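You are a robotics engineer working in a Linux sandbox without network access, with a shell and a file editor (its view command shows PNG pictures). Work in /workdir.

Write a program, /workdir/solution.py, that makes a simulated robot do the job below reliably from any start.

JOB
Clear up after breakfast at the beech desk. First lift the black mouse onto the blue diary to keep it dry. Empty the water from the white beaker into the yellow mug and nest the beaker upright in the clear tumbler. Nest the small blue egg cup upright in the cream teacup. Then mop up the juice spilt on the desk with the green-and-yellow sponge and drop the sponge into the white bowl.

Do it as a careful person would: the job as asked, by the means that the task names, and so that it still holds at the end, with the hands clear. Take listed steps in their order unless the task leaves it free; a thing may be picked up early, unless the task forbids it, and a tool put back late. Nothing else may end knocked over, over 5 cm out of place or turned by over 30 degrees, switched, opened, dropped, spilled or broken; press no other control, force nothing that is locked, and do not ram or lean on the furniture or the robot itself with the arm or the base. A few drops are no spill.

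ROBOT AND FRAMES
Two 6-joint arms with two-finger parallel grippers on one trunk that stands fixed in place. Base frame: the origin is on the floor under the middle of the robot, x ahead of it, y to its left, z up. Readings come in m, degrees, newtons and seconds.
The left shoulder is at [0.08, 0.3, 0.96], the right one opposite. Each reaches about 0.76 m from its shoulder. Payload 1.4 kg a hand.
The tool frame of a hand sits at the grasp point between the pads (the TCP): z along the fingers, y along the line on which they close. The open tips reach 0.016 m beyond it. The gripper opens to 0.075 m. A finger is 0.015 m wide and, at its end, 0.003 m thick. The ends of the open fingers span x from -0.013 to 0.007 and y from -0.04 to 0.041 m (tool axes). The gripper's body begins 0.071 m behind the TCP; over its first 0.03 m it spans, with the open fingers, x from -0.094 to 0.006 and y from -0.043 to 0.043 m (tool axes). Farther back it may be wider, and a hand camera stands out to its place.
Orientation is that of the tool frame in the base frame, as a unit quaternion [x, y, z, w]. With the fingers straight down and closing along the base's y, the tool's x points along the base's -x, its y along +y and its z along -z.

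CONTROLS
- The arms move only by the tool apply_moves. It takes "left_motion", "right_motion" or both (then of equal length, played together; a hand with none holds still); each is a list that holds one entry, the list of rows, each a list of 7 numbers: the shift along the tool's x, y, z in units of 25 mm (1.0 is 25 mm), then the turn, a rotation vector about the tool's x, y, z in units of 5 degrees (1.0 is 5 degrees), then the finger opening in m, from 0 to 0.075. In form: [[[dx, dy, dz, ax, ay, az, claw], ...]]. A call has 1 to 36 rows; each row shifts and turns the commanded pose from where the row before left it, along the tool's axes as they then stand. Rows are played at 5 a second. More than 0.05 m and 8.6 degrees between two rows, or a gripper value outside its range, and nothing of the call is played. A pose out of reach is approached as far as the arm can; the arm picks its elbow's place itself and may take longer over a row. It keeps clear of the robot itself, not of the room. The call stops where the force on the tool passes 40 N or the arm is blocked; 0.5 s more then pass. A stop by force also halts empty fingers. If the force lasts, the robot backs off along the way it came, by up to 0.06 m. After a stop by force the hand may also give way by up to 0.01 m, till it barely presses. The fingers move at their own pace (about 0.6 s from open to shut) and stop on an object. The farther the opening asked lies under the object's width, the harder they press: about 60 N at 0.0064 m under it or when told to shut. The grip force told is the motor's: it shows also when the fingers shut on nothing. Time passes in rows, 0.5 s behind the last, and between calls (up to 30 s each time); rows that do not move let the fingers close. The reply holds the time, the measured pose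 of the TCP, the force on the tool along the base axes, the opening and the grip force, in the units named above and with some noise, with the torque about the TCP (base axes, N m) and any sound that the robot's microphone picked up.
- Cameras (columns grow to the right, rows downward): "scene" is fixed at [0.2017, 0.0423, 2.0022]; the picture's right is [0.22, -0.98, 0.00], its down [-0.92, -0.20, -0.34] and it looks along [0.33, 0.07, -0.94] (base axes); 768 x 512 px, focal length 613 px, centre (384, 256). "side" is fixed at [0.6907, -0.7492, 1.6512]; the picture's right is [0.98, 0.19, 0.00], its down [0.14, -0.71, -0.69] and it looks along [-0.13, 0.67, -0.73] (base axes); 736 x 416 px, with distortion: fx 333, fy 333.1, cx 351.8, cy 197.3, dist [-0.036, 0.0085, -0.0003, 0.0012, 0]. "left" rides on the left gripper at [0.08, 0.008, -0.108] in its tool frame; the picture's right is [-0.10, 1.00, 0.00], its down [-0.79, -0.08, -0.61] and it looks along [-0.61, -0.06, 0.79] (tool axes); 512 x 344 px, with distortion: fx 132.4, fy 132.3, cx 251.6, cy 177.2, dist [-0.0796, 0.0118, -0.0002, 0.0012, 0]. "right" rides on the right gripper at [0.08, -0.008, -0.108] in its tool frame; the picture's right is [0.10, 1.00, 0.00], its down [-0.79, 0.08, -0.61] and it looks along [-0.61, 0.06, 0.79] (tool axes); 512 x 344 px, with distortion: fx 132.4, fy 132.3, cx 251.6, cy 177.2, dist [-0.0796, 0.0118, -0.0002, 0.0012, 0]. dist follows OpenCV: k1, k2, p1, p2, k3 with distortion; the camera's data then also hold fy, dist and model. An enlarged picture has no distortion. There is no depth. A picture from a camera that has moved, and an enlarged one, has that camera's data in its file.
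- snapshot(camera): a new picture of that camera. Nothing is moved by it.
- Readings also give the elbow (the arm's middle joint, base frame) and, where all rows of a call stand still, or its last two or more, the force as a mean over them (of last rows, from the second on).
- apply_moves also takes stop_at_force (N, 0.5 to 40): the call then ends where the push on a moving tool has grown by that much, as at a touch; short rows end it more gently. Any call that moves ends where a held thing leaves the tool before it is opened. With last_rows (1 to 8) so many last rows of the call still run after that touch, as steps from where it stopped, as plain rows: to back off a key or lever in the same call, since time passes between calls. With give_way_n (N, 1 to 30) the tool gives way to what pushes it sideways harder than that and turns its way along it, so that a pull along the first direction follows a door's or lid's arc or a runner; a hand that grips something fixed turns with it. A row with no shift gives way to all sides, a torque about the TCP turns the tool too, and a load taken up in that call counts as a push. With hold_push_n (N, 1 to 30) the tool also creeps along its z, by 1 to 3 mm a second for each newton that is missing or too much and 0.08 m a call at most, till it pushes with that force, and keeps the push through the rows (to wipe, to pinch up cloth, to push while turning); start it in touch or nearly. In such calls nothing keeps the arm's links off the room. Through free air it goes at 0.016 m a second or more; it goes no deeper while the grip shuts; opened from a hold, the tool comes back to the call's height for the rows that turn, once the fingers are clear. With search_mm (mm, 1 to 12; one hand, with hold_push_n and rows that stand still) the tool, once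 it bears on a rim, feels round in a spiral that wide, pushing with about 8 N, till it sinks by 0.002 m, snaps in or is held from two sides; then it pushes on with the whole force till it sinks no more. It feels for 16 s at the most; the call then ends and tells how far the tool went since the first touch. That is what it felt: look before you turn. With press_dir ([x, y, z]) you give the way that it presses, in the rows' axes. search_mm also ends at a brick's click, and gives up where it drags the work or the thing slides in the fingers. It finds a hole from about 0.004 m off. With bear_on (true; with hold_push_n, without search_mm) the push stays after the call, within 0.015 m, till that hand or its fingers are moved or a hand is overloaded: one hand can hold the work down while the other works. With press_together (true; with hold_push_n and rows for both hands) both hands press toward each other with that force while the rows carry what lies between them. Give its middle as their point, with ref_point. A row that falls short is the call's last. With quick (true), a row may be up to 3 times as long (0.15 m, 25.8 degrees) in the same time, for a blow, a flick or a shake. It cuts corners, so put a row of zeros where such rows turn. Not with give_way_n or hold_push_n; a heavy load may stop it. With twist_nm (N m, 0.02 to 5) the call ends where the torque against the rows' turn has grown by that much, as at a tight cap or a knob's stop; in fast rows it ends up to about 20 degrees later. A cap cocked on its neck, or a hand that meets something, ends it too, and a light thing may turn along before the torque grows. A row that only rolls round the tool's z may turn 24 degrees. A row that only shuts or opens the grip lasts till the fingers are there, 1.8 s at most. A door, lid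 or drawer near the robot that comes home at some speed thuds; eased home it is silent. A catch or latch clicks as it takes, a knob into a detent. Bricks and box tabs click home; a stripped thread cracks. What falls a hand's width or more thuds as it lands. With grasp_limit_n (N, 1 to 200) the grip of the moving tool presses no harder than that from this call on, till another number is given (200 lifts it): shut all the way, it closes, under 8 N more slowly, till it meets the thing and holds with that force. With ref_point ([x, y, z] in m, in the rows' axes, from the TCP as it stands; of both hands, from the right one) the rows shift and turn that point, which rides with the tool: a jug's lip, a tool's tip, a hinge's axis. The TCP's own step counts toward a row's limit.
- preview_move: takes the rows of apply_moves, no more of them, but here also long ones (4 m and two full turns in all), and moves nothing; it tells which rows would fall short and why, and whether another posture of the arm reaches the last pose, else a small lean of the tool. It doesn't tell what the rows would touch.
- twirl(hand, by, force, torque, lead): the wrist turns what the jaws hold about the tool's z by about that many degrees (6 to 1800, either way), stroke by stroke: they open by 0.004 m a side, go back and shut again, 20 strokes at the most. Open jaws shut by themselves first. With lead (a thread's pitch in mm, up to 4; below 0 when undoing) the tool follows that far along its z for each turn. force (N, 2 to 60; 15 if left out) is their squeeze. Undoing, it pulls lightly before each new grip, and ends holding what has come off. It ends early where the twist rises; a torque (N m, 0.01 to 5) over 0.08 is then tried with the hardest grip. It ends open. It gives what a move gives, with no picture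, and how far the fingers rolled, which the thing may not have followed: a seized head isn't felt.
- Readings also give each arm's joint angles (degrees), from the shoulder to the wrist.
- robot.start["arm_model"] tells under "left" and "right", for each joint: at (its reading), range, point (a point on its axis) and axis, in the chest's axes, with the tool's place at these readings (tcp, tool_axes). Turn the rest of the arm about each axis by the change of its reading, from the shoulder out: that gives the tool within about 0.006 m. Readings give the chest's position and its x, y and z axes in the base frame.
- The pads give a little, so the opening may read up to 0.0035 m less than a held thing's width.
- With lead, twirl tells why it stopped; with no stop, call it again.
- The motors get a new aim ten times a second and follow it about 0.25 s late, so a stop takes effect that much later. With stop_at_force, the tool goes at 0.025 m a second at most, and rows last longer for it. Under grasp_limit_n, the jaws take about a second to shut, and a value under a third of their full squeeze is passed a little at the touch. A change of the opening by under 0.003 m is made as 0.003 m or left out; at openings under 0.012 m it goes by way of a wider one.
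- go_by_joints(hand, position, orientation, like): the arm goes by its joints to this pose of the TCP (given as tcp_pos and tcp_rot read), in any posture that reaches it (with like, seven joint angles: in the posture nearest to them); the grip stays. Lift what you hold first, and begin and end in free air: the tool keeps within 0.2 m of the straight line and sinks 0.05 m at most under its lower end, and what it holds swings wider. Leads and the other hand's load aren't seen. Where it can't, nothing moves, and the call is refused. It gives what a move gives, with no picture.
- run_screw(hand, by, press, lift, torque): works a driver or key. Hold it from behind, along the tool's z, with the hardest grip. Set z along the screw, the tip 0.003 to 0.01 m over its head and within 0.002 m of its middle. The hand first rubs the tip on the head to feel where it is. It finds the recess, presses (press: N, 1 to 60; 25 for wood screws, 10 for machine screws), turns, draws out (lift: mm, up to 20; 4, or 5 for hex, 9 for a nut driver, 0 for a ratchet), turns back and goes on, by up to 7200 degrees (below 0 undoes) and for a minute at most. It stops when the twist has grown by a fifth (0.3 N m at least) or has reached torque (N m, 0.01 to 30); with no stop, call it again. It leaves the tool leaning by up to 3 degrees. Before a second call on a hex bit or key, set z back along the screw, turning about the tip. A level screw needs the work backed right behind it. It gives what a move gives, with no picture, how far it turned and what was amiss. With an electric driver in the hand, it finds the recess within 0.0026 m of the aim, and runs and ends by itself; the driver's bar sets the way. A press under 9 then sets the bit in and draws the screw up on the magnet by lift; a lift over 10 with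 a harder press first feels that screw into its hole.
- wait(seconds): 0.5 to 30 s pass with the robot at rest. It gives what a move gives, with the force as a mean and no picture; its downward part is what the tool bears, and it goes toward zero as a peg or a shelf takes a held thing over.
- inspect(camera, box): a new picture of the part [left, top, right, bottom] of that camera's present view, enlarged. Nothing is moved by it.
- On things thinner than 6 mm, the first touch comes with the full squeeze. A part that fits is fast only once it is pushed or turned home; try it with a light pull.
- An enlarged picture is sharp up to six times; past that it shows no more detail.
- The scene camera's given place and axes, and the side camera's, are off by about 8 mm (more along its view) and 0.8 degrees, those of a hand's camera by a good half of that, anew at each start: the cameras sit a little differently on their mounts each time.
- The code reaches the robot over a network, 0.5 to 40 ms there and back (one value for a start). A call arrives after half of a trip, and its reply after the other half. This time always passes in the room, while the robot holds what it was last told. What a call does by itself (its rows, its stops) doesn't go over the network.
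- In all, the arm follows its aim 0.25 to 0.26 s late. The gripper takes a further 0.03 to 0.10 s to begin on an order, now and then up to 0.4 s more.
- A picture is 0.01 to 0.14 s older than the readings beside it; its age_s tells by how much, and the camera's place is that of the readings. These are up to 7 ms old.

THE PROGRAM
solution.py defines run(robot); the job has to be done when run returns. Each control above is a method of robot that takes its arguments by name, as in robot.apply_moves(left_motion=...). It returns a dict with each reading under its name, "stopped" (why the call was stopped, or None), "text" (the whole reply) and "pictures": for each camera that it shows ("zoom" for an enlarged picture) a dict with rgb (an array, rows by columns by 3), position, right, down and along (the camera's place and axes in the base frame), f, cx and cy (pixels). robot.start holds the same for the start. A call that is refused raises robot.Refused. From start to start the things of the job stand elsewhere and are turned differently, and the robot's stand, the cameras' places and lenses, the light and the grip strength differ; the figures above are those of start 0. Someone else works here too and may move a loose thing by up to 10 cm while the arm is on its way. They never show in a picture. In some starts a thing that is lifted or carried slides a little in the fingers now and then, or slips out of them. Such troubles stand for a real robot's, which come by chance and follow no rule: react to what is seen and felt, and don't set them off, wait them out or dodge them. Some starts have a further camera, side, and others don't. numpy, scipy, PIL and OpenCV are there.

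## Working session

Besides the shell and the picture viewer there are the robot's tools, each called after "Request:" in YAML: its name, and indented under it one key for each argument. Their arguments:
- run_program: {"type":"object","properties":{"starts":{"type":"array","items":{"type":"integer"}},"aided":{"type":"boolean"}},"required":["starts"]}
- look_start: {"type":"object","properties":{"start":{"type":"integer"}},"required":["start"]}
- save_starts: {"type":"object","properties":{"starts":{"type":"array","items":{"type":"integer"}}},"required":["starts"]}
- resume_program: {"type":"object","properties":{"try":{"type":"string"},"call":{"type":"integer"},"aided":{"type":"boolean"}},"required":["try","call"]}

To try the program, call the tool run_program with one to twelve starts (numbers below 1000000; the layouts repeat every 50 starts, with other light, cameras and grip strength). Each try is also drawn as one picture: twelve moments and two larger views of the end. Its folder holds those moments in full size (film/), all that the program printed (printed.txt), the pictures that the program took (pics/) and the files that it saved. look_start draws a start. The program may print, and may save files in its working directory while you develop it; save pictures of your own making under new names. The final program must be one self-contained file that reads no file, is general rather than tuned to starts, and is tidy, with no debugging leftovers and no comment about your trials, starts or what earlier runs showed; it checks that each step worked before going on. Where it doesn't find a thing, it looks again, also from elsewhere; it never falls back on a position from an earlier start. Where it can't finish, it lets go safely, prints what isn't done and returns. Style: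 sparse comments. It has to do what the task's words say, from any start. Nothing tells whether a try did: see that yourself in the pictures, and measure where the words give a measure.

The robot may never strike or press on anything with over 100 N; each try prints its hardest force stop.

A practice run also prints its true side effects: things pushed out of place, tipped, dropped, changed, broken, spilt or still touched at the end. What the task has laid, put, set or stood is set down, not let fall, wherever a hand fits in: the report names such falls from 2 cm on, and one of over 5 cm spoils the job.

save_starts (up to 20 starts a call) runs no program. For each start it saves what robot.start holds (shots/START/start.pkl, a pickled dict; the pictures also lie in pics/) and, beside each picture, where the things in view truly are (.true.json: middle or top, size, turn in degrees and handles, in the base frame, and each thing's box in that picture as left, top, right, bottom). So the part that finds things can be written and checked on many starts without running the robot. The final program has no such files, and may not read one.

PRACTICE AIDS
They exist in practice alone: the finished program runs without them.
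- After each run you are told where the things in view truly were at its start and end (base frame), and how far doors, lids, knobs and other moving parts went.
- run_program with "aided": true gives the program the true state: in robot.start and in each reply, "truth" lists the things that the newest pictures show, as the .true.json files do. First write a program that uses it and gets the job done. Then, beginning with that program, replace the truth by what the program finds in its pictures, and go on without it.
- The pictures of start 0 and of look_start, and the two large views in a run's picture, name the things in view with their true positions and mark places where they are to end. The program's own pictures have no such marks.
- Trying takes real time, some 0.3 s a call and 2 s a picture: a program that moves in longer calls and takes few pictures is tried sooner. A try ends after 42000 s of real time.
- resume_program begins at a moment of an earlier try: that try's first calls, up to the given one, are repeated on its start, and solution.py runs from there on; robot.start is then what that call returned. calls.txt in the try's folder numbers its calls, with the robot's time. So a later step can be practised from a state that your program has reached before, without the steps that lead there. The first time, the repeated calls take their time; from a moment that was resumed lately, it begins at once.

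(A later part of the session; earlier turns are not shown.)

```bash
cd /workdir && cat src/h_job.py
```

```text
# ---------------------------------------------------------------- the job

HOSTS = {"mouse": "diary", "beaker": "tumbler", "egg cup": "teacup", "sponge": "bowl"}
RELAY = 40.0


class Job:
    def __init__(self, robot):
        self.robot = robot
        self.offsets = Offsets()
        self.hands = [Hand(robot, name, self.offsets) for name in ("left", "right")]
        self.scene = Scene()
        self.lift = None
        self.puddle = self.wet = None
        self.rounds = 0
        self.poured = self.made_way = False
        self.worst_pour = 12.0
        self.doubts = []

    # -- seeing

    def zoom(self, camera, box):
        return self.robot.inspect(camera=camera, box=[int(v) for v in box])["pictures"]["zoom"]

    def overhead(self):
        """The overhead camera's whole view, and enlarged ones of the desk."""
        view, tiles = View(self.robot.snapshot(camera="scene")["pictures"]["scene"]), []
        x, y = grid(np.arange(0.46, 0.79, 0.02), np.arange(-0.6, 0.7, 0.02))
        seen = view.project(np.c_[x, y, 0 * x + DESK + 0.04])
        for corner in np.array(grid(range(3), range(3))).T * view.size * 0.325:
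            if np.all((seen > corner + 8) & (seen < corner + view.size * 0.35 - 8), 1).any():
                tiles.append(View(self.zoom("scene", np.r_[corner, corner + view.size * 0.35])))
        return [view, *tiles]

    def survey(self):
        """Draws the hands back and finds everything from above."""
        for hand in self.hands:
            self.park(hand)
        views = self.overhead()
        if self.lift is None:
            finder = Finder(plan_view(views))
            self.lift = finder.height_error(list(self.locate(finder, {}).values()))
        finder = Finder(plan_view(views, self.lift))
        scene, before = self.scene, self.scene.things
        scene.hosts = {}
        scene.things = self.locate(finder, {})
        self.doubts = [name for name in self.doubts
                       if name in before and name in scene.things and norm(before[name].p - scene.things[name].p) < 0.01]
        scene.view, scene.edge = finder.view, scene.edge or finder.front_edge()
        scene.clutter = finder.clutter(list(scene.things.values()), scene.edge)
        self.find_juice(finder)

    def locate(self, finder, known):
        """Adds what the finder sees to the things already known."""
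        found = dict(known)
        held = [hand.held.name for hand in self.hands if hand.held]
        for name in NAMES:
            if name not in held and name not in found:
                value, guest = finder.guest(name, found.get(HOSTS.get(name)))
                thing = finder.find(name, list(found.values()), value) or guest
                self.scene.hosts.pop(name, None)
                if thing:
                    found[name] = thing
                    if thing is guest:
                        self.scene.hosts[name] = HOSTS[name]
        for name in HANDLE:
            if name in found and name not in known:
                found[name].handle = finder.handle(found[name], list(found.values()))
        return found

    def find_juice(self, finder):
        """Finds the puddle and, once it has been mopped, what is left of it."""
        if self.puddle is not None and (self.wet is not None or not self.rounds):
            return
        patches = finder.wet(list(self.scene.things.values()), self.scene.edge)
        if self.puddle is None:
            self.puddle = self.wet = finder.puddle(patches, list(self.scene.things.values()))
        else:
            near = [points for points, _ in patches if norm(self.puddle - points.mean(0)).min() < 0.02]
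            self.wet = np.concatenate([np.zeros((0, 3)), *near])

    def seek(self, found):
        """Looks over the desk with the hands' cameras till found() holds."""
        for y, hand in itertools.product((0.3, 0.1, 0.5), self.hands):
            if found():
                break
            if hand.held is None:
                self.get_ready(hand)
                place = np.array([0.56, hand.side * y, 1.03])
                hand.travel(self.scene, (place, tool(hand.outward(place), 38)), self.pace(hand), must=True)
                finder = Finder(plan_view([self.look(hand, check=False)]))
                self.scene.things = self.locate(finder, self.scene.things)
                if self.puddle is None:
                    self.find_juice(finder)
                self.park(hand)
        return found()

    def need(self, name):
        if not self.seek(lambda: name in self.scene.things):
            raise Hopeless("the %s is not to be seen" % name)
        return self.scene.things[name]

    def hand_view(self, hand):
        """The hand camera's picture, placed in tool axes, with the hand itself masked."""
        view = tool_view(self.zoom(hand.name, WIDE_BOX), *hand.read)
        view.p = view.p + hand.mount
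        for block in hand_blocks(hand.width):
            paint(view, view.hidden, block)
        return view

    def look_at_load(self, hand, view):
        """Finds how the held thing lies in the fingers: about as before, unless a slide fits much better."""
        best = 0.45, hand.held
        for scale, doubt in ((0.25, 0.0), (1.3, 0.1)):
            seen = copy.copy(view)
            spread = np.diag(np.square([0.006 * scale, 0.001, 0.006 * scale, 0.04 * scale, 0.12 * scale, 0.05 * scale]))
            fit(seen, [hand.held], {}, spread, np.zeros(3), start=search(seen, [hand.held], spread, np.zeros(3)))
            share, size = agreement(seen, [hand.held]).get(hand.held.name, (0, 0))
            if share - doubt > best[0] and size > 20:
                back = view.R @ seen.R.T
                best = share, hand.held.moved(view.p + back @ (hand.held.p - seen.p), back @ hand.held.R)
            if best[0] > 0.85:
                break
        hand.held = best[1]

    def look(self, hand, focus=None, load=True, check=True):
        """Finds the hand's true pose from the things in its picture, and checks that they have stayed."""
        view = self.hand_view(hand)
        if hand.held:
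            if load:
                self.look_at_load(hand, view)
            for piece in hand.held.pieces():
                paint(view, view.hidden, piece)
            view.hidden = cv2.dilate(view.hidden, disc(3))
        spread = self.offsets.fade(hand, hand.q)
        p, R = hand.pose
        place, axes = p + R @ view.p, R @ view.R
        view.p, view.R = place, axes
        things = [thing.moved() for thing in self.scene.things.values()]
        loose = {thing.name: np.array([0.001, 0.001, 0, 0, 0, 0 if thing.name in CUPS else 0.015]) for thing in things}
        for name in loose:
            if name == focus:
                loose[name] *= 2.5
            elif name in self.scene.hosts:
                loose[name] = np.array([0.005] * 3 + [0.08] * 3)
        _, left = fit(view, things, loose, spread, p, start=search(view, things, spread, p))
        shares = agreement(view, things)
        for thing in things if check else ():
            share, size = shares.get(thing.name, (1, 0))
            if thing.name == focus:
                amiss = share < (0.55, 0.3, 0)[self.doubts.count(focus)]
            else:
                settled = thing.name in (*self.doubts, *self.scene.hosts, *self.scene.hosts.values())
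                amiss = share < 0.2 and norm((thing.p - p)[:2]) < 0.13 and not settled
            if amiss and size > 22:
                self.doubts.append(thing.name)
                raise Trouble("the %s is not where it was" % thing.name)
        if sum(share * min(size, 60) for share, size in shares.values()) > 25:
            rotation = view.R @ axes.T
            self.offsets.learn(hand, hand.q, np.r_[view.p - rotation @ (place - p) - p, turn_of(rotation)], left)
            for thing in things:
                if thing.name == focus and shares.get(focus, (0, 0))[0] > 0.4:
                    self.scene.things[focus] = thing
        return view

    def get_ready(self, hand):
        """Finds where the hand's camera sits, and roughly where the hand is."""
        if hand.mount is not None:
            return
        places = np.array([[0.45, hand.side * y, 0.925] for y in np.arange(0.14, 0.5, 0.03)])
        behind = places[:, None] * [1, 1, 0] + [[x, y, DESK] for x in (0.07, 0.11) for y in (-0.08, 0.08)]
        dark = self.scene.things.get("mouse")
        order = np.abs(np.abs(places[:, 1]) - 0.32) - (10 * np.minimum(gap(dark, behind).min(1), 0.04) if dark else 0)
        best = 0, np.zeros(3)
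        for k in np.argsort(order)[:6:2]:
            hand.move((places[k], tool(0, 5)), speed=0.22)
            error, share = mount_error(tool_view(self.zoom(hand.name, FINGER_BOX), *hand.read), hand.width)
            best = max(best, (share, error), key=lambda pair: pair[0])
            if share > 0.6:
                break
        hand.mount = best[1]
        hand.move((np.array([0.53, hand.side * 0.24, 1.0]), tool(-8 * hand.side, 30)), speed=0.22)
        self.look(hand, check=False)

    # -- moving

    def park(self, hand):
        p, R = hand.pose
        goal = np.array([0.3, hand.side * 0.3, 0.96]), tool(0, 15)
        if hand.held:
            R = about(2, -bearing(np.cross(R[:, 1], UP))) @ R
            places = np.array([[x, hand.side * 0.32, 0.97] for x in np.arange(0.31, 0.45, 0.02)])
            goal = places[np.argmax(np.minimum(hand.joints(places, R)[1], 8))], R
        if norm(p - goal[0]) < 0.04:
            return
        if self.scene.view is None:
            hand.move(goal, speed=0.22)
        else:
            hand.travel(self.scene, goal, self.pace(hand), must=True)

    def pace(self, hand):
        if hand.held is None:
            return 0.22
        return 0.09 if hand.held.name == "beaker" and not self.poured else 0.15

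    def approach(self, hand, aim, focus):
        """Brings the hand to aim(), with a look on the way if that leads down between things."""
        poses = hand.free_route(self.scene, aim())
        if way_length(*poses[-2:]) > 0.025:
            hand.move(*poses[:-1], speed=self.pace(hand))
            self.look(hand, focus)
            poses = poses[-1:]
        hand.move(*poses[:-1], aim(), speed=min(self.pace(hand), 0.12 if len(poses) == 1 else 1))
        self.look(hand, focus)

    def line_up(self, hand, aim, focus, within=(0.004, 0.002, 0.005), load=True, there=False):
        """Goes to aim() till a look finds the hand there: within so much ahead, aside and in height."""
        for count in range(4):
            if count or not there:
                hand.move(aim(), speed=0.07)
            self.look(hand, focus, load)
            (p, R), goal = hand.pose, aim()[0]
            miss = np.abs((goal - p) @ about(2, bearing(np.cross(R[:, 1], UP)))) / within
            if miss.max() < 1:
                break
        if miss.max() > 3:
            raise Trouble("the %s hand does not get to its place" % hand.name)

    def following(self, name, p, R):
        """A pose that goes along with a thing as looks find it more exactly."""
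        first = self.scene.things.get(name)

        def aim(lift=0.0):
            if first is None:
                return p + UP * lift, R
            now = self.scene.things[name]
            rotation = now.R @ first.R.T
            return now.p + rotation @ (p - first.p) + UP * lift, rotation @ R
        return aim

    def nudge(self, hand, name, opening, poses):
        aim = self.following(name, *poses[0])
        hand.opening = opening
        self.approach(hand, lambda: aim(0.035), name)
        self.line_up(hand, aim, name, (0.005, 0.004, 0.005))
        shift = aim()[0] - poses[0][0]
        hand.move((poses[1][0] + shift, poses[1][1]), speed=0.04, pressing=True)
        hand.move(*[(p + shift, R) for p, R in poses[2:]], speed=0.07, pressing=True)
        hand.rise(0.06)

    def easiest(self, scene, name, later, may_nudge=True):
        plans = [(*taking(hand, scene, scene.things[name], later, may_nudge), hand) for hand in self.hands]
        return min(plans, key=lambda plan: plan[0])

    def take(self, name, later):
        """Picks a thing up, so that what comes later is easy. Returns the hand."""
        for hand in self.hands:
            if hand.mount is None:
                self.get_ready(hand)
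                self.park(hand)
        for tries_left in range(5, -1, -1):
            self.need(name)
            cost, grip, nudge, hand = self.easiest(self.scene, name, later, tries_left > 0)
            if cost > 10 and self.make_way(name, later, cost):
                continue
            if cost >= NO / 2:
                raise Hopeless("no hand gets at the %s" % name)
            if grip:
                self.grasp(hand, name, *grip)
                return hand
            self.nudge(hand, name, *nudge)
            self.survey()
        raise Hopeless("the %s stays awkward to take" % name)

    def make_way(self, name, later, cost):
        """Moves the egg cup aside if it stands where the hand has to go."""
        thing, cup = self.scene.things[name], self.scene.things.get("egg cup")
        if self.made_way or cup in (None, thing) or cup.name in self.scene.hosts or norm(cup.p - thing.p) > 0.22:
            return False
        easier, _, _, hand = self.easiest(self.scene.without(cup.name), name, later)
        if easier > cost - 8 or self.easiest(self.scene, cup.name, lambda *_: 0)[0] > 7:
            return False
        radius, angle = grid(np.arange(0, 0.17, 0.02), hand.outward(thing.p) + np.arange(120, 241, 10))
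        self.set_aside(self.take(cup.name, lambda *_: 0), cup.p, thing.p + level(angle) * radius[:, None])
        self.made_way = True
        self.survey()
        return True

    def grasp(self, hand, name, p, R):
        aim = self.following(name, p, R)
        hand.opening = OPEN
        self.approach(hand, lambda: aim(HOVER), name)
        for _ in range(3):
            self.line_up(hand, lambda: aim(0.032), name)
            hand.move(aim(), speed=0.07, pressing=True)
            if hand.pose[0][2] < aim()[0][2] + 0.008:
                break
            hand.rise(0.025, 0.07)
        else:
            raise Trouble("the fingers do not get down round the %s" % name)
        self.line_up(hand, aim, name, (0.005, 0.003, 0.004), there=True)
        hand.grip(0, grasp_limit_n=GRIP_FORCE[name])
        if hand.width < GRIP_WIDTH[name] * (0.4 if name == "sponge" else 0.8):
            raise Trouble("the fingers missed the %s" % name)
        hand.held, hand.held_width = in_hand(self.scene.things.pop(name), *hand.pose), hand.width
        hand.held.p[1] -= (hand.held.p - hand.held.R[:, 2] * (hand.held.p @ hand.held.R[:, 2]))[1]
        self.scene.hosts.pop(name, None)
        hand.rise(0.03, 0.06)
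        self.look(hand)

    def put(self, hand, host):
        """Stands the held thing on or in a host and lets go."""
        cost, over, _, _ = placing(hand, self.scene, hand.held, host)
        if cost > NO / 2:
            raise Trouble("the %s is out of reach" % host.name)
        self.approach(hand, self.following(host.name, *over), host.name)
        host = self.scene.things.get(host.name, host)
        cost, over, there, short = placing(hand, self.scene, hand.held, host, hand.pose[1])
        if cost > NO / 2:
            raise Trouble("the hand does not fit by the %s" % host.name)
        seat = self.following(host.name, *hand.carried_at(there))

        def aim(lift):
            return hand_pose(hand.held, *seat(lift))

        clear, snug = over[0][2] - there[0][2], host.name in ("teacup", "tumbler")
        within = (0.003, 0.003, 0.005) if snug else (0.006, 0.006, 0.006)
        self.line_up(hand, lambda: aim(clear - 0.008), host.name, within)
        if snug and clear > 0.045:
            self.line_up(hand, lambda: aim(0.02), host.name, within, load=False)
        hand.move(aim(0 if short else -0.003), speed=0.05, pressing=True)
        thing, hand.held = hand.carried(), None
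        self.scene.things[thing.name] = thing
        hand.grip(hand.width + 0.011 if snug else OPEN)
        hand.rise(0.06, 0.08)
        hand.opening = OPEN

    def set_aside(self, hand, toward, avoid=()):
        avoid = np.array([*avoid, *(() if self.puddle is None else self.puddle[::7])])
        spot = parking_spot(hand, self.scene, hand.held, toward * [1, 1, 0] + UP * DESK, avoid)
        if spot is None:
            raise Trouble("there is no room to put the %s down" % hand.held.name)
        self.put(hand, spot)

    def pour(self, hand, plan):
        def poses():
            p, R = pour_poses(hand.held, self.scene.things["mug"], *plan)
            # The soft arm rises as the beaker gets lighter.
            return list(zip(p - UP * RELIEF[:, None], R))

        self.approach(hand, lambda: poses()[0], "mug")
        self.line_up(hand, lambda: poses()[0], "mug", (0.005, 0.005, 0.007))
        try:
            hand.move(poses()[1], speed=0.1)
            self.look(hand, "mug")
            hand.move(*poses()[2:], speed=0.075)
            for _ in range(3):
                self.robot.wait(seconds=1.5)
                self.look(hand, check=False)
                self.poured = hand.carried().R[2, 2] < np.cos(np.radians(TILTS[-1] - 7))
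                if self.poured:
                    break
                hand.move(poses()[-1], speed=0.06)
        finally:
            tilt = np.degrees(np.arccos(hand.carried().R[2, 2]))
            hand.move(*poses()[:max(np.sum(TILTS < tilt - 5), 1)][::-1], speed=0.2)
        if not self.poured:
            raise Trouble("the beaker did not tip far enough")

    def wipe(self, hand, R, first, last):
        def at(place, height):
            return hand_pose(hand.held, place + UP * height, R)

        self.approach(hand, lambda: at(first, 0.025), None)
        beyond = 0.005 * unit(last - first)
        hand.move(at(first, -0.008), speed=0.04, pressing=True)
        hand.move(at(last + beyond, -0.008), speed=0.04, pressing=True)
        hand.move(at(first - beyond, -0.008), speed=0.04, pressing=True)
        hand.rise(0.03, 0.06)

    def still_wet(self):
        return self.puddle is None or self.wet is None or len(self.wet) > 0

    def mop(self, hand):
        while self.still_wet() and self.rounds < 4:
            R, ends = strokes(hand, self.scene, self.wet)
            for first, last in ends:
                self.wipe(hand, R, first, last)
            self.wet, self.rounds = None, self.rounds + 1
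            self.survey()

    # -- the steps

    def effort(self, hand, scene, held):
        """The cost of what is still to be done with a held thing; it is high if the other hand has to take over."""
        cost = min(placing(hand, scene, held, scene.things[HOSTS[held.name]])[0], RELAY)
        if held.name == "beaker" and not self.poured:
            cost += min(pouring(hand, scene, held, scene.things["mug"])[0], self.worst_pour + 8)
        return cost

    def advance(self, name):
        """Takes a thing, uses it and puts it in its place, as far as one hand can."""
        self.need(HOSTS[name])
        to_pour = name == "beaker" and not self.poured
        if to_pour:
            self.need("mug")
        if name == "sponge":
            self.seek(lambda: self.puddle is not None)
        hand = next((hand for hand in self.hands if hand.held), None) or self.take(name, self.effort)
        if hand.held.name != name:
            return self.set_aside(hand, hand.pose[0])
        if to_pour:
            cost, plan = pouring(hand, self.scene, hand.held, self.need("mug"))
            if cost > self.worst_pour:
                self.worst_pour *= 3
                return self.set_aside(hand, self.need("mug").p * [1, 0, 1])
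            self.pour(hand, plan)
        if name == "sponge" and self.puddle is not None:
            self.mop(hand)
        host = self.need(HOSTS[name])
        if placing(hand, self.scene, hand.held, host)[0] > NO / 2:
            return self.set_aside(hand, host.p * [1, 0, 1])
        return self.put(hand, host)

    def recover(self):
        """After a trouble: empty fingers open, and a low hand rises."""
        for hand in self.hands:
            if hand.held and hand.width < 0.55 * hand.held_width:
                hand.held = None
            with contextlib.suppress(Trouble):
                if hand.held is None and hand.width < 0.07:
                    hand.grip(hand.opening or OPEN)
                if hand.pose[0][2] < DESK + 0.1:
                    hand.rise(0.045, 0.06)
                hand.opening = hand.opening if hand.held else OPEN

    def step(self, name):
        """Goes on till the overhead picture shows the thing in its place. Returns what is amiss, if anything."""
        amiss, self.doubts, fresh = "it did not stay there", [], self.scene.view is not None
        for _ in range(8):
            try:
                if not fresh:
                    self.survey()
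                fresh = False
                if not any(hand.held for hand in self.hands):
                    self.need(name)
                    if self.scene.hosts.get(name) == HOSTS[name]:
                        return None
                self.advance(name)
            except (Trouble, self.robot.Refused) as trouble:
                amiss = str(trouble)
                self.recover()
                if isinstance(trouble, Hopeless):
                    break
        self.let_go()
        return amiss

    def let_go(self):
        """Sets down whatever is still held, and draws the hands back."""
        for hand in self.hands:
            for _ in range(3):
                try:
                    if hand.held:
                        self.set_aside(hand, hand.pose[0])
                    self.survey()
                    break
                except (Trouble, self.robot.Refused):
                    self.recover()

    def run(self):
        reasons = {name: self.step(name) for name in HOSTS}
        undone = ["the %s is not on or in the %s (%s)" % (name, host, reasons[name] or "it is not seen there at the end")
                  for name, host in HOSTS.items() if self.scene.hosts.get(name) != host]
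        undone += ["the beaker is not emptied"] * (not self.poured) + ["the juice is not all mopped up"] * self.still_wet()
        print("Not done: " + "; ".join(undone) if undone else "All done.")


def run(robot):
    Job(robot).run()
```

```bash
cd /workdir && cat src/g_plan.py
```

```text
# ---------------------------------------------------------------- planning

TIP_HEIGHT = {"mouse": 0.008, "beaker": 0.07, "egg cup": 0.037, "sponge": 0.01}
GRIP_FORCE = {"mouse": 30, "beaker": 30, "egg cup": 20, "sponge": 12}
GRIP_WIDTH = {"mouse": 0.064, "beaker": 0.063, "egg cup": 0.048, "sponge": 0.05}
FLOOR = {"diary": 0.02, "tumbler": 0.012, "teacup": 0.007, "bowl": 0.021, "spot": 0.0}
DROPS = np.r_[0:0.0161:0.002, 0.019, 0.024, 0.03, 0.037]
HOVER = 0.055
PRESS, SLIP = 0.012, 0.88
SHUT, PIVOT = 0.005, 0.015
TILTS = np.array([0, 15, 30, 45, 60, 75, 90, 106.0])
LIP_SHORT = np.array([0.052, 0.032, 0.02, 0.016, 0.015, 0.014, 0.013, 0.012])
LIP_HIGH = np.array([0.035, 0.05, 0.045, 0.031, 0.022, 0.016, 0.013, 0.012])
RELIEF = 0.009 * ramp(TILTS, 55, 95)
LIPS = np.r_[-90:-29:7.5, 30:91:7.5]
SOLE = np.array([0.038, 0.013])


def grid(*axes):
    return [a.ravel() for a in np.meshgrid(*axes, indexing="ij")]


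def tip_drop(R, width=OPEN):
    """How far the fingers reach below the TCP."""
    balls, fingers = hand_points(width, 1)
    return np.max(balls[:fingers, 3] - R[..., 2, :] @ balls[:fingers, :3].T, -1)


def in_hand(thing, p, R):
    axes = about(2, bearing(np.cross(R[:, 1], UP))) if thing.name in CUPS else thing.R
    return thing.moved(R.T @ (thing.p - p), R.T @ axes)


def hand_pose(held, p, R):
    """The tool's poses that put the held thing at these poses."""
    axes = R @ held.R.T
    return p - axes @ held.p, axes


def centred(hand, thing, p, R):
    """Shifts poses along the closing line till both open fingers keep as far from the thing, and tells how far."""
    balls, fingers = hand_points(OPEN, hand.side)
    gaps = gap(thing, p[:, None] + balls[:fingers, :3] @ R.swapaxes(1, 2)) - balls[:fingers, 3]
    first, second = gaps.reshape(len(p), 2, -1).min(2).T
    return p + unit(R[:, :, 1] * [1, 1, 0]) * (first - second)[:, None] / 2, (first + second) / 2


def grips(hand, scene, thing):
    """Ways to take a thing from above, the easiest of each lean: cost, place of the TCP, tool axes."""
    if thing.name in CUPS:
        pitch, bank, heading = grid(np.arange(5, 76, 5.0), [0.0], hand.outward(thing.p) + np.arange(-84, 85, 7))
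        cost = 0.5 * ((heading - hand.outward(thing.p)) / 60) ** 2
    else:
        pitch, bank, flip, skew = grid(np.arange(-20, 66, 5.0), np.arange(-10, 11, 5.0), [0, 180], np.arange(-8, 9, 4))
        heading = thing.yaw + flip + skew
        cost = 2 * (bank / 10) ** 2 + (skew / 8) ** 2
    R = tool(heading, pitch, bank)
    p = thing.p + UP * (tip_drop(R) + TIP_HEIGHT[thing.name] - 0.003 * ramp(np.abs(bank), 0, 10))[:, None]
    if thing.name == "beaker":
        # Held by the fingers' ends, it pours past them.
        p -= level(heading) * 0.007 * ramp(pitch, 20, 50)[:, None]
    elif thing.name not in CUPS:
        p, room = centred(hand, thing, p, R)
        cost += 5 * ramp(room, 0.005, 0.003) ** 2 + NO * (room < 0.003)
    cost += ((pitch - (55 if thing.name == "beaker" else 30)) / 20) ** 2
    for lift, weight in ((HOVER, 0.5), (0, 1), (HOVER / 2, 0.5)):
        ok = cost < NO
        cost[ok] += weight * hand.strain(scene, p[ok] + UP * lift, R[ok], OPEN, touch=[thing.name])
    best = {}
    for k in np.argsort(cost):
        if cost[k] < NO / 2:
            best.setdefault((pitch[k], bank[k]), (float(cost[k]), p[k], R[k]))
    return list(best.values())


def placing(hand, scene, held, host, near=None):
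    """The easiest way to stand the held thing on or in its host: cost, and the tool's poses over it and there."""
    spot = host.p + UP * FLOOR[host.name]
    shifts = [0.0]
    if host.name == "diary":
        shifts = np.arange(-0.02, 0.051, 0.01)
    yaw, short, shift = grid(np.arange(0, 360, 6.0), DROPS if host.name in CUPS else [0.0], shifts)
    along = host.R[:, 0] * np.sign(host.R[:, 0] @ scene.edge[1])
    spots = spot + along * shift[:, None]
    p, R = hand_pose(held, spots + UP * short[:, None], about(2, yaw))
    lift = host.top[2] + 0.02 - spot[2] - short
    cost = 6 * (short / 0.015) ** 2 + ((shift - 0.015 * (host.name == "diary")) / 0.04) ** 2
    cost += 0.5 * (wrap(np.degrees(np.arctan2(-R[:, 0, 1], R[:, 1, 1])) - hand.outward(spot)) / 60) ** 2
    if host.name == "diary":
        cost += 6 * np.sin(np.radians(yaw - host.yaw)) ** 2
    if near is not None:
        cost += 20 * norm(R[:, :, 1] - near[:, 1])
    width = GRIP_WIDTH[held.name]
    cost += 0.5 * hand.strain(scene, p + UP * lift[:, None], R, width, held)
    ok = cost < NO / 2
    if ok.any():
        cost[ok] += hand.strain(scene, p[ok], R[ok], min(width + 0.006, OPEN), hollow=[host.name], wanted=(0.004, 0.02, 1))
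    k = np.argmin(cost)
    return float(cost[k]), (p[k] + UP * lift[k], R[k]), (p[k], R[k]), float(short[k])


def pour_poses(held, mug, toward, lip, extra):
    """The tool's poses as the beaker tips toward a heading over a point of its rim, which stays by the mug."""
    toward, lip = np.asarray(toward)[..., None], np.asarray(lip)[..., None]
    R = about(2, toward) @ about(1, TILTS) @ about(2, -lip)
    spot = mug.top - level(toward) * LIP_SHORT[:, None] + UP * (LIP_HIGH + extra)[..., None]
    rim = level(lip) * held.radius + UP * held.height
    return hand_pose(held, spot - (R @ rim[..., None])[..., 0], R)


def pouring(hand, scene, held, mug):
    """The easiest way to empty the held beaker into the mug: cost, and the arguments for pour_poses."""
    toward, lip = grid(np.arange(0, 360, 10.0), LIPS)
    ok = hand.joints(*pour_poses(held, mug, toward, lip, 0))[1].min(1) > 0
    if not ok.any():
        return NO, None
    toward, lip, extras = toward[ok], lip[ok], np.array([0, 0.008, 0.016, 0.026, 0.04, 0.06])
    costs = np.array([hand.strain(scene, *pour_poses(held, mug, toward, lip, extra), GRIP_WIDTH["beaker"], held,
                                  wanted=(0.012, 0.018, 0.008)) + (extra / np.where(TILTS > 20, 0.025, 0.06)) ** 2
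                      for extra in extras])
    total = costs.min(0).mean(1) + costs.min(0).max(1) + np.interp(np.abs(lip), [30, 45, 60, 70, 80, 90], [1, 0, 1, 3.5, 14, 35])
    k = np.argmin(total)
    return float(total[k]), (toward[k], lip[k], extras[costs[:, k].argmin(0)])


def best_grip(hand, scene, thing, later, to_beat=NO / 2):
    """The grip that is easiest together with what comes later: cost, place of the TCP, tool axes."""
    best = to_beat, None, None
    others = scene.without(thing.name)
    for cost, p, R in grips(hand, scene, thing):
        if cost < best[0]:
            cost += later(hand, others, in_hand(thing, p, R))
            best = min(best, (cost, p, R), key=lambda grip: grip[0])
    return best


def free_spots(scene, thing, spots, yaws):
    """How far the thing would keep from the others and from the desk's edge at these places."""
    points = spots[:, None] + surface_points(thing.name) @ about(2, yaws).swapaxes(1, 2)
    return np.minimum(scene.gaps(points, [thing.name]).min(1), (spots - scene.edge[0]) @ scene.edge[1] - 0.035)


def presses(hand, scene, thing, opening):
    """Ways to set the fingertips on top of a thing: their costs, places of the TCP and tool axes."""
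    pitch, skew = grid(np.arange(10, 71, 5.0), np.arange(-180, 180, 7.5))
    R = tool(thing.yaw + skew, pitch)
    toe = 0.015 * R[:, :, 2] + 0.003 * R[:, :, 0]
    p = thing.p - toe * [1, 1, 0] + UP * (thing.height + tip_drop(R))[:, None]
    sideways = opening / 2 * np.abs(np.cos(np.radians(skew)))
    cost = 2 * hand.strain(scene, p + UP * 0.03, R, opening, touch=[thing.name]) + ((pitch - 30) / 30) ** 2
    cost += 3 * ramp(sideways, 0.012, 0.02) ** 2 + NO * (sideways > 0.02)
    return cost[cost < NO], p[cost < NO], R[cost < NO]


def crowding(scene, thing, spots, yaws):
    """The cost of pushing a thing past the others, along ways given step by step."""
    room = np.array([free_spots(scene, thing, *step) for step in zip(spots, yaws)])
    least = np.minimum.accumulate(room[1:])
    return 8 * np.maximum(1 - least / 0.025, 0) ** 2 + NO * (least < np.minimum(room[0], 0.012) - 0.002)


def prospect(hand, scene, thing, later):
    """The cost of taking a thing from a new place; where that is high, it is the lower the nearer and straighter it lies."""
    crosswise = wrap(hand.outward(thing.p) - thing.yaw, 180)
    again = 25 + (crosswise / 30) ** 2 + max(norm((thing.p - hand.chain.base)[:2]) - 0.55, 0) / 0.01
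    return best_grip(hand, scene.adding(thing), thing, later, again)[0]


def dragging(hand, scene, thing, later, to_beat):
    """A way to turn and draw a soft thing, pressed with the fingertips, to where it is easier to take.

    Returns the cost, the opening and the tool's poses, the first of them clear of the thing.
    """
    others, outward = scene.without(thing.name), hand.outward(thing.p)
    crosswise = wrap(outward - thing.yaw, 180)
    twist, near, aside = grid(np.arange(-75, 76, 15.0), [0, 0.02, 0.04, 0.07, 0.1], np.arange(-0.06, 0.061, 0.03))
    shift = level(outward + 90) * aside[:, None] - level(outward) * near[:, None]
    steps = np.linspace(0, 1, 9)
    cost = (twist / 60) ** 2 + norm(shift) / 0.05
    cost += crowding(scene, thing, thing.p + shift * steps[:, None, None], thing.yaw + twist * steps[:, None])[-1]
    guess = cost + (wrap(crosswise - twist, 180) / 30) ** 2 + norm((thing.p + shift - hand.chain.base)[:, :2]) / 0.02
    options = [(opening, *presses(hand, scene, thing, opening)) for opening in (0.056, 0.03)]

    best = to_beat, None, None
    for k in np.argsort(guess)[:90]:
        turns, then = about(2, twist[k] * steps), None
        for opening, start, p, R in options:
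            total = cost[k] + start + (opening < 0.04) * (1 + (twist[k] / 20) ** 2)
            worth = total < best[0]
            if not worth.any():
                continue
            places = thing.p + shift[k] * steps[:, None] + np.einsum("sij,nj->nsi", turns, p[worth] - thing.p)
            axes = turns @ R[worth][:, None]
            total = total[worth] + hand.strain(others, places - UP * 0.006, axes, opening, wanted=(0.016, 0.035, 1)).max(1)
            i = np.argmin(total)
            if total[i] < best[0] and then is None:
                there = thing.moved(thing.p + SLIP * shift[k], about(2, SLIP * twist[k]) @ thing.R)
                then = prospect(hand, scene, there, later)
            if then is not None and total[i] + then < best[0]:
                poses = [(places[i, 0] + UP * PRESS, axes[i, 0]), *zip(places[i] - UP * PRESS, axes[i])]
                best = total[i] + then, opening, poses
    return best


def turning(hand, scene, thing, later, to_beat):
    """A way to turn the mouse, with shut fingers that push one end round. Returns what dragging returns."""
    heading, pitch, roll = grid(hand.outward(thing.p) + np.arange(-60, 61, 15), np.arange(15, 66, 7.5), np.arange(-90, 91, 30))
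    R = tool(heading, pitch) @ about(2, roll)
    balls, fingers = hand_points(SHUT, hand.side)
    tips = balls[:fingers, :3] @ R.swapaxes(1, 2)
    behind = UP * (0.009 + tip_drop(R, SHUT))[:, None] - 0.014 * R[:, :, 2] * [1, 1, 0]
    ease = ((pitch - 30) / 30) ** 2 + (roll / 90) ** 2 + 0.5 * ((heading - hand.outward(thing.p)) / 60) ** 2
    twists, standoffs = np.arange(0, 91, 10.0), np.arange(0, 0.021, 0.002)
    half, best = PIECES[thing.name][0].max(0) * [1, 1, 0], (to_beat, None, None)
    for angle in (45.0, 135.0, -45.0, -135.0):
        spot, normal = half * level(angle), unit(half[[1, 0, 2]] * level(angle))
        sense = np.sign(np.cross(normal, spot)[2])
        pivot = thing.p + thing.R @ np.cross(normal, UP) * sense * PIVOT
        stages = [thing.moved(pivot + T @ (thing.p - pivot), T @ thing.R) for T in about(2, sense * twists)]
        crowded = crowding(scene, thing, [stage.p[None] for stage in stages], [[stage.yaw] for stage in stages])[:, 0]
        then = [prospect(hand, scene, stage, later) for stage in stages]
        worst, path = np.zeros(len(R)), []
        for k, stage in enumerate(stages[:-1]):
            out = stage.R @ normal
            p = stage.p + stage.R @ spot + behind + out * standoffs[:, None, None]
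            clear = (gap(stage, p[:, :, None] + tips) - balls[:fingers, 3]).min(2) > 0
            path.append(p[clear.argmax(0), np.arange(len(R))])
            cost = hand.strain(scene.adding(stage), path[k], R, SHUT, touch=[thing.name])
            worst = np.maximum(worst, cost + (standoffs[clear.argmax(0)] / 0.01) ** 2 + NO * ~clear.any(0))
            if k == 0:
                start = path[0] + out * 0.009
                for lift in (0, 0.035):
                    worst = np.maximum(worst, hand.strain(scene, start + UP * lift, R, SHUT, touch=[thing.name]))
            elif k > 1:
                i = np.argmin(ease + worst)
                total = ease[i] + worst[i] + crowded[k - 1] + twists[k] / 60 + np.dot(then[k - 1:k + 2], [0.1, 0.8, 0.1])
                if total < best[0]:
                    best = total, SHUT, [(place[i], R[i]) for place in (start, *path, path[k] + out * 0.004)]
    return best


def taking(hand, scene, thing, later, may_nudge=True):
    """The easier of a grip and a nudge: the cost, then the grip's pose or else the nudge's opening and poses."""
    cost, p, R = best_grip(hand, scene, thing, later)
    if may_nudge and cost > 7 and thing.name not in CUPS and norm((thing.p - hand.chain.base)[:2]) < 0.8:
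        easier, opening, poses = (turning if thing.name == "mouse" else dragging)(hand, scene, thing, later, cost - 1)
        if poses:
            return easier, None, (opening, poses)
    return cost, (p, R), None


def parking_spot(hand, scene, held, toward, avoid):
    """A free spot on the desk, near one point and clear of others, where the hand can stand what it holds."""
    x, y = grid(np.arange(0.06, 0.2, 0.015), np.arange(-0.6, 0.6, 0.015))
    spots = scene.edge[0] + scene.edge[1] * x[:, None] + np.cross(UP, scene.edge[1]) * y[:, None]
    room = scene.gaps(spots + UP * 0.015) - held.radius
    if len(avoid):
        room = np.minimum(room, norm(spots[:, None] - avoid).min(1) - held.radius)
    costs = 30 * norm(spots - toward) + 10 * ramp(room, 0.06, 0.015) ** 2 + NO * (room < 0.015)
    costs += NO * (norm((spots - hand.chain.base)[:, :2]) > 0.64)
    best = NO / 2, None
    for k in np.argsort(costs)[:30]:
        if costs[k] < best[0]:
            spot = Thing("spot", spots[k])
            best = min(best, (costs[k] + placing(hand, scene, held, spot)[0], spot), key=lambda pair: pair[0])
    return best[1]


def lane_strokes(flat, lanes, stops, cost):
    """Covers points lane by lane from one side: the cost, and each stroke's lane and its first and last stop."""
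    runs = [(i, run[cost[i, run] <= 3]) for i in range(len(lanes))
            for run in np.split(np.arange(len(stops)), np.flatnonzero(cost[i] > 3))]
    left, total, found = np.ones(len(flat), bool), 0.0, []
    while left.any() and len(found) < 3:
        options, urge = [], np.exp((flat[left, 0].min() - flat[:, 0]) / 0.02)
        for i, run in runs:
            under = left & (np.abs(flat[:, 0] - lanes[i]) < SOLE[0]) & (len(run) > 0)
            if under.any():
                under &= (flat[:, 1] > stops[run[0]] - SOLE[1]) & (flat[:, 1] < stops[run[-1]] + SOLE[1])
            if under.any():
                ends = np.sort([flat[under, 1].min() + SOLE[1] / 2, flat[under, 1].max() - SOLE[1] / 2])
                ends = np.clip(np.round((ends - stops[0]) / (stops[1] - stops[0])).astype(int), run[0], run[-1])
                effort = cost[i, ends[0]:ends[1] + 1].max() / 3 + ((lanes[i] - flat[:, 0].mean()) / 0.03) ** 2
                options.append((effort - 60 * urge[under].sum() / urge[left].sum(), effort, under, (i, ends)))
        if not options:
            break
        _, effort, under, stroke = min(options, key=lambda option: option[0])
        left, total = left & ~under, total + effort + 1.5
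        found.append(stroke)
    return total + 60 * left.mean(), found


def strokes(hand, scene, wet):
    """Strokes across the held sponge's width that cover the wet points: its axes, and its places at their ends."""
    best = NO, None, []
    for yaw in np.arange(0, 360, 15.0):
        R = about(2, yaw)
        flat = (wet @ R)[:, :2]
        lanes, stops = (np.arange(low - 0.8 * half, high + half, 0.005) for low, high, half in zip(flat.min(0), flat.max(0), SOLE))
        places = np.stack(np.broadcast_arrays(lanes[:, None], stops, DESK), -1) @ R.T
        p, axes = hand_pose(hand.held, places, R)
        if hand.joints(p.mean((0, 1)), axes)[1] < 0:
            continue
        cost = hand.strain(scene, p + UP * 0.02, axes, hand.width, hand.held, wanted=(0.018, 0.025, 0.018))
        cost = np.maximum(cost, hand.strain(scene, p, axes, hand.width, wanted=(0.012, 0.025, 1)))
        cost += 3 * ramp((places - scene.edge[0]) @ scene.edge[1], 0.03, 0) ** 2
        total, found = lane_strokes(flat, lanes, stops, cost)
        total += (wrap(bearing(np.cross(axes[:, 1], UP)) - hand.outward(wet.mean(0))) / 50) ** 2
        ends = [sorted(places[stroke], key=lambda end: end @ scene.edge[1]) for stroke in found]
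        best = min(best, (total, R, ends), key=lambda plan: plan[0])
    return best[1:]
```

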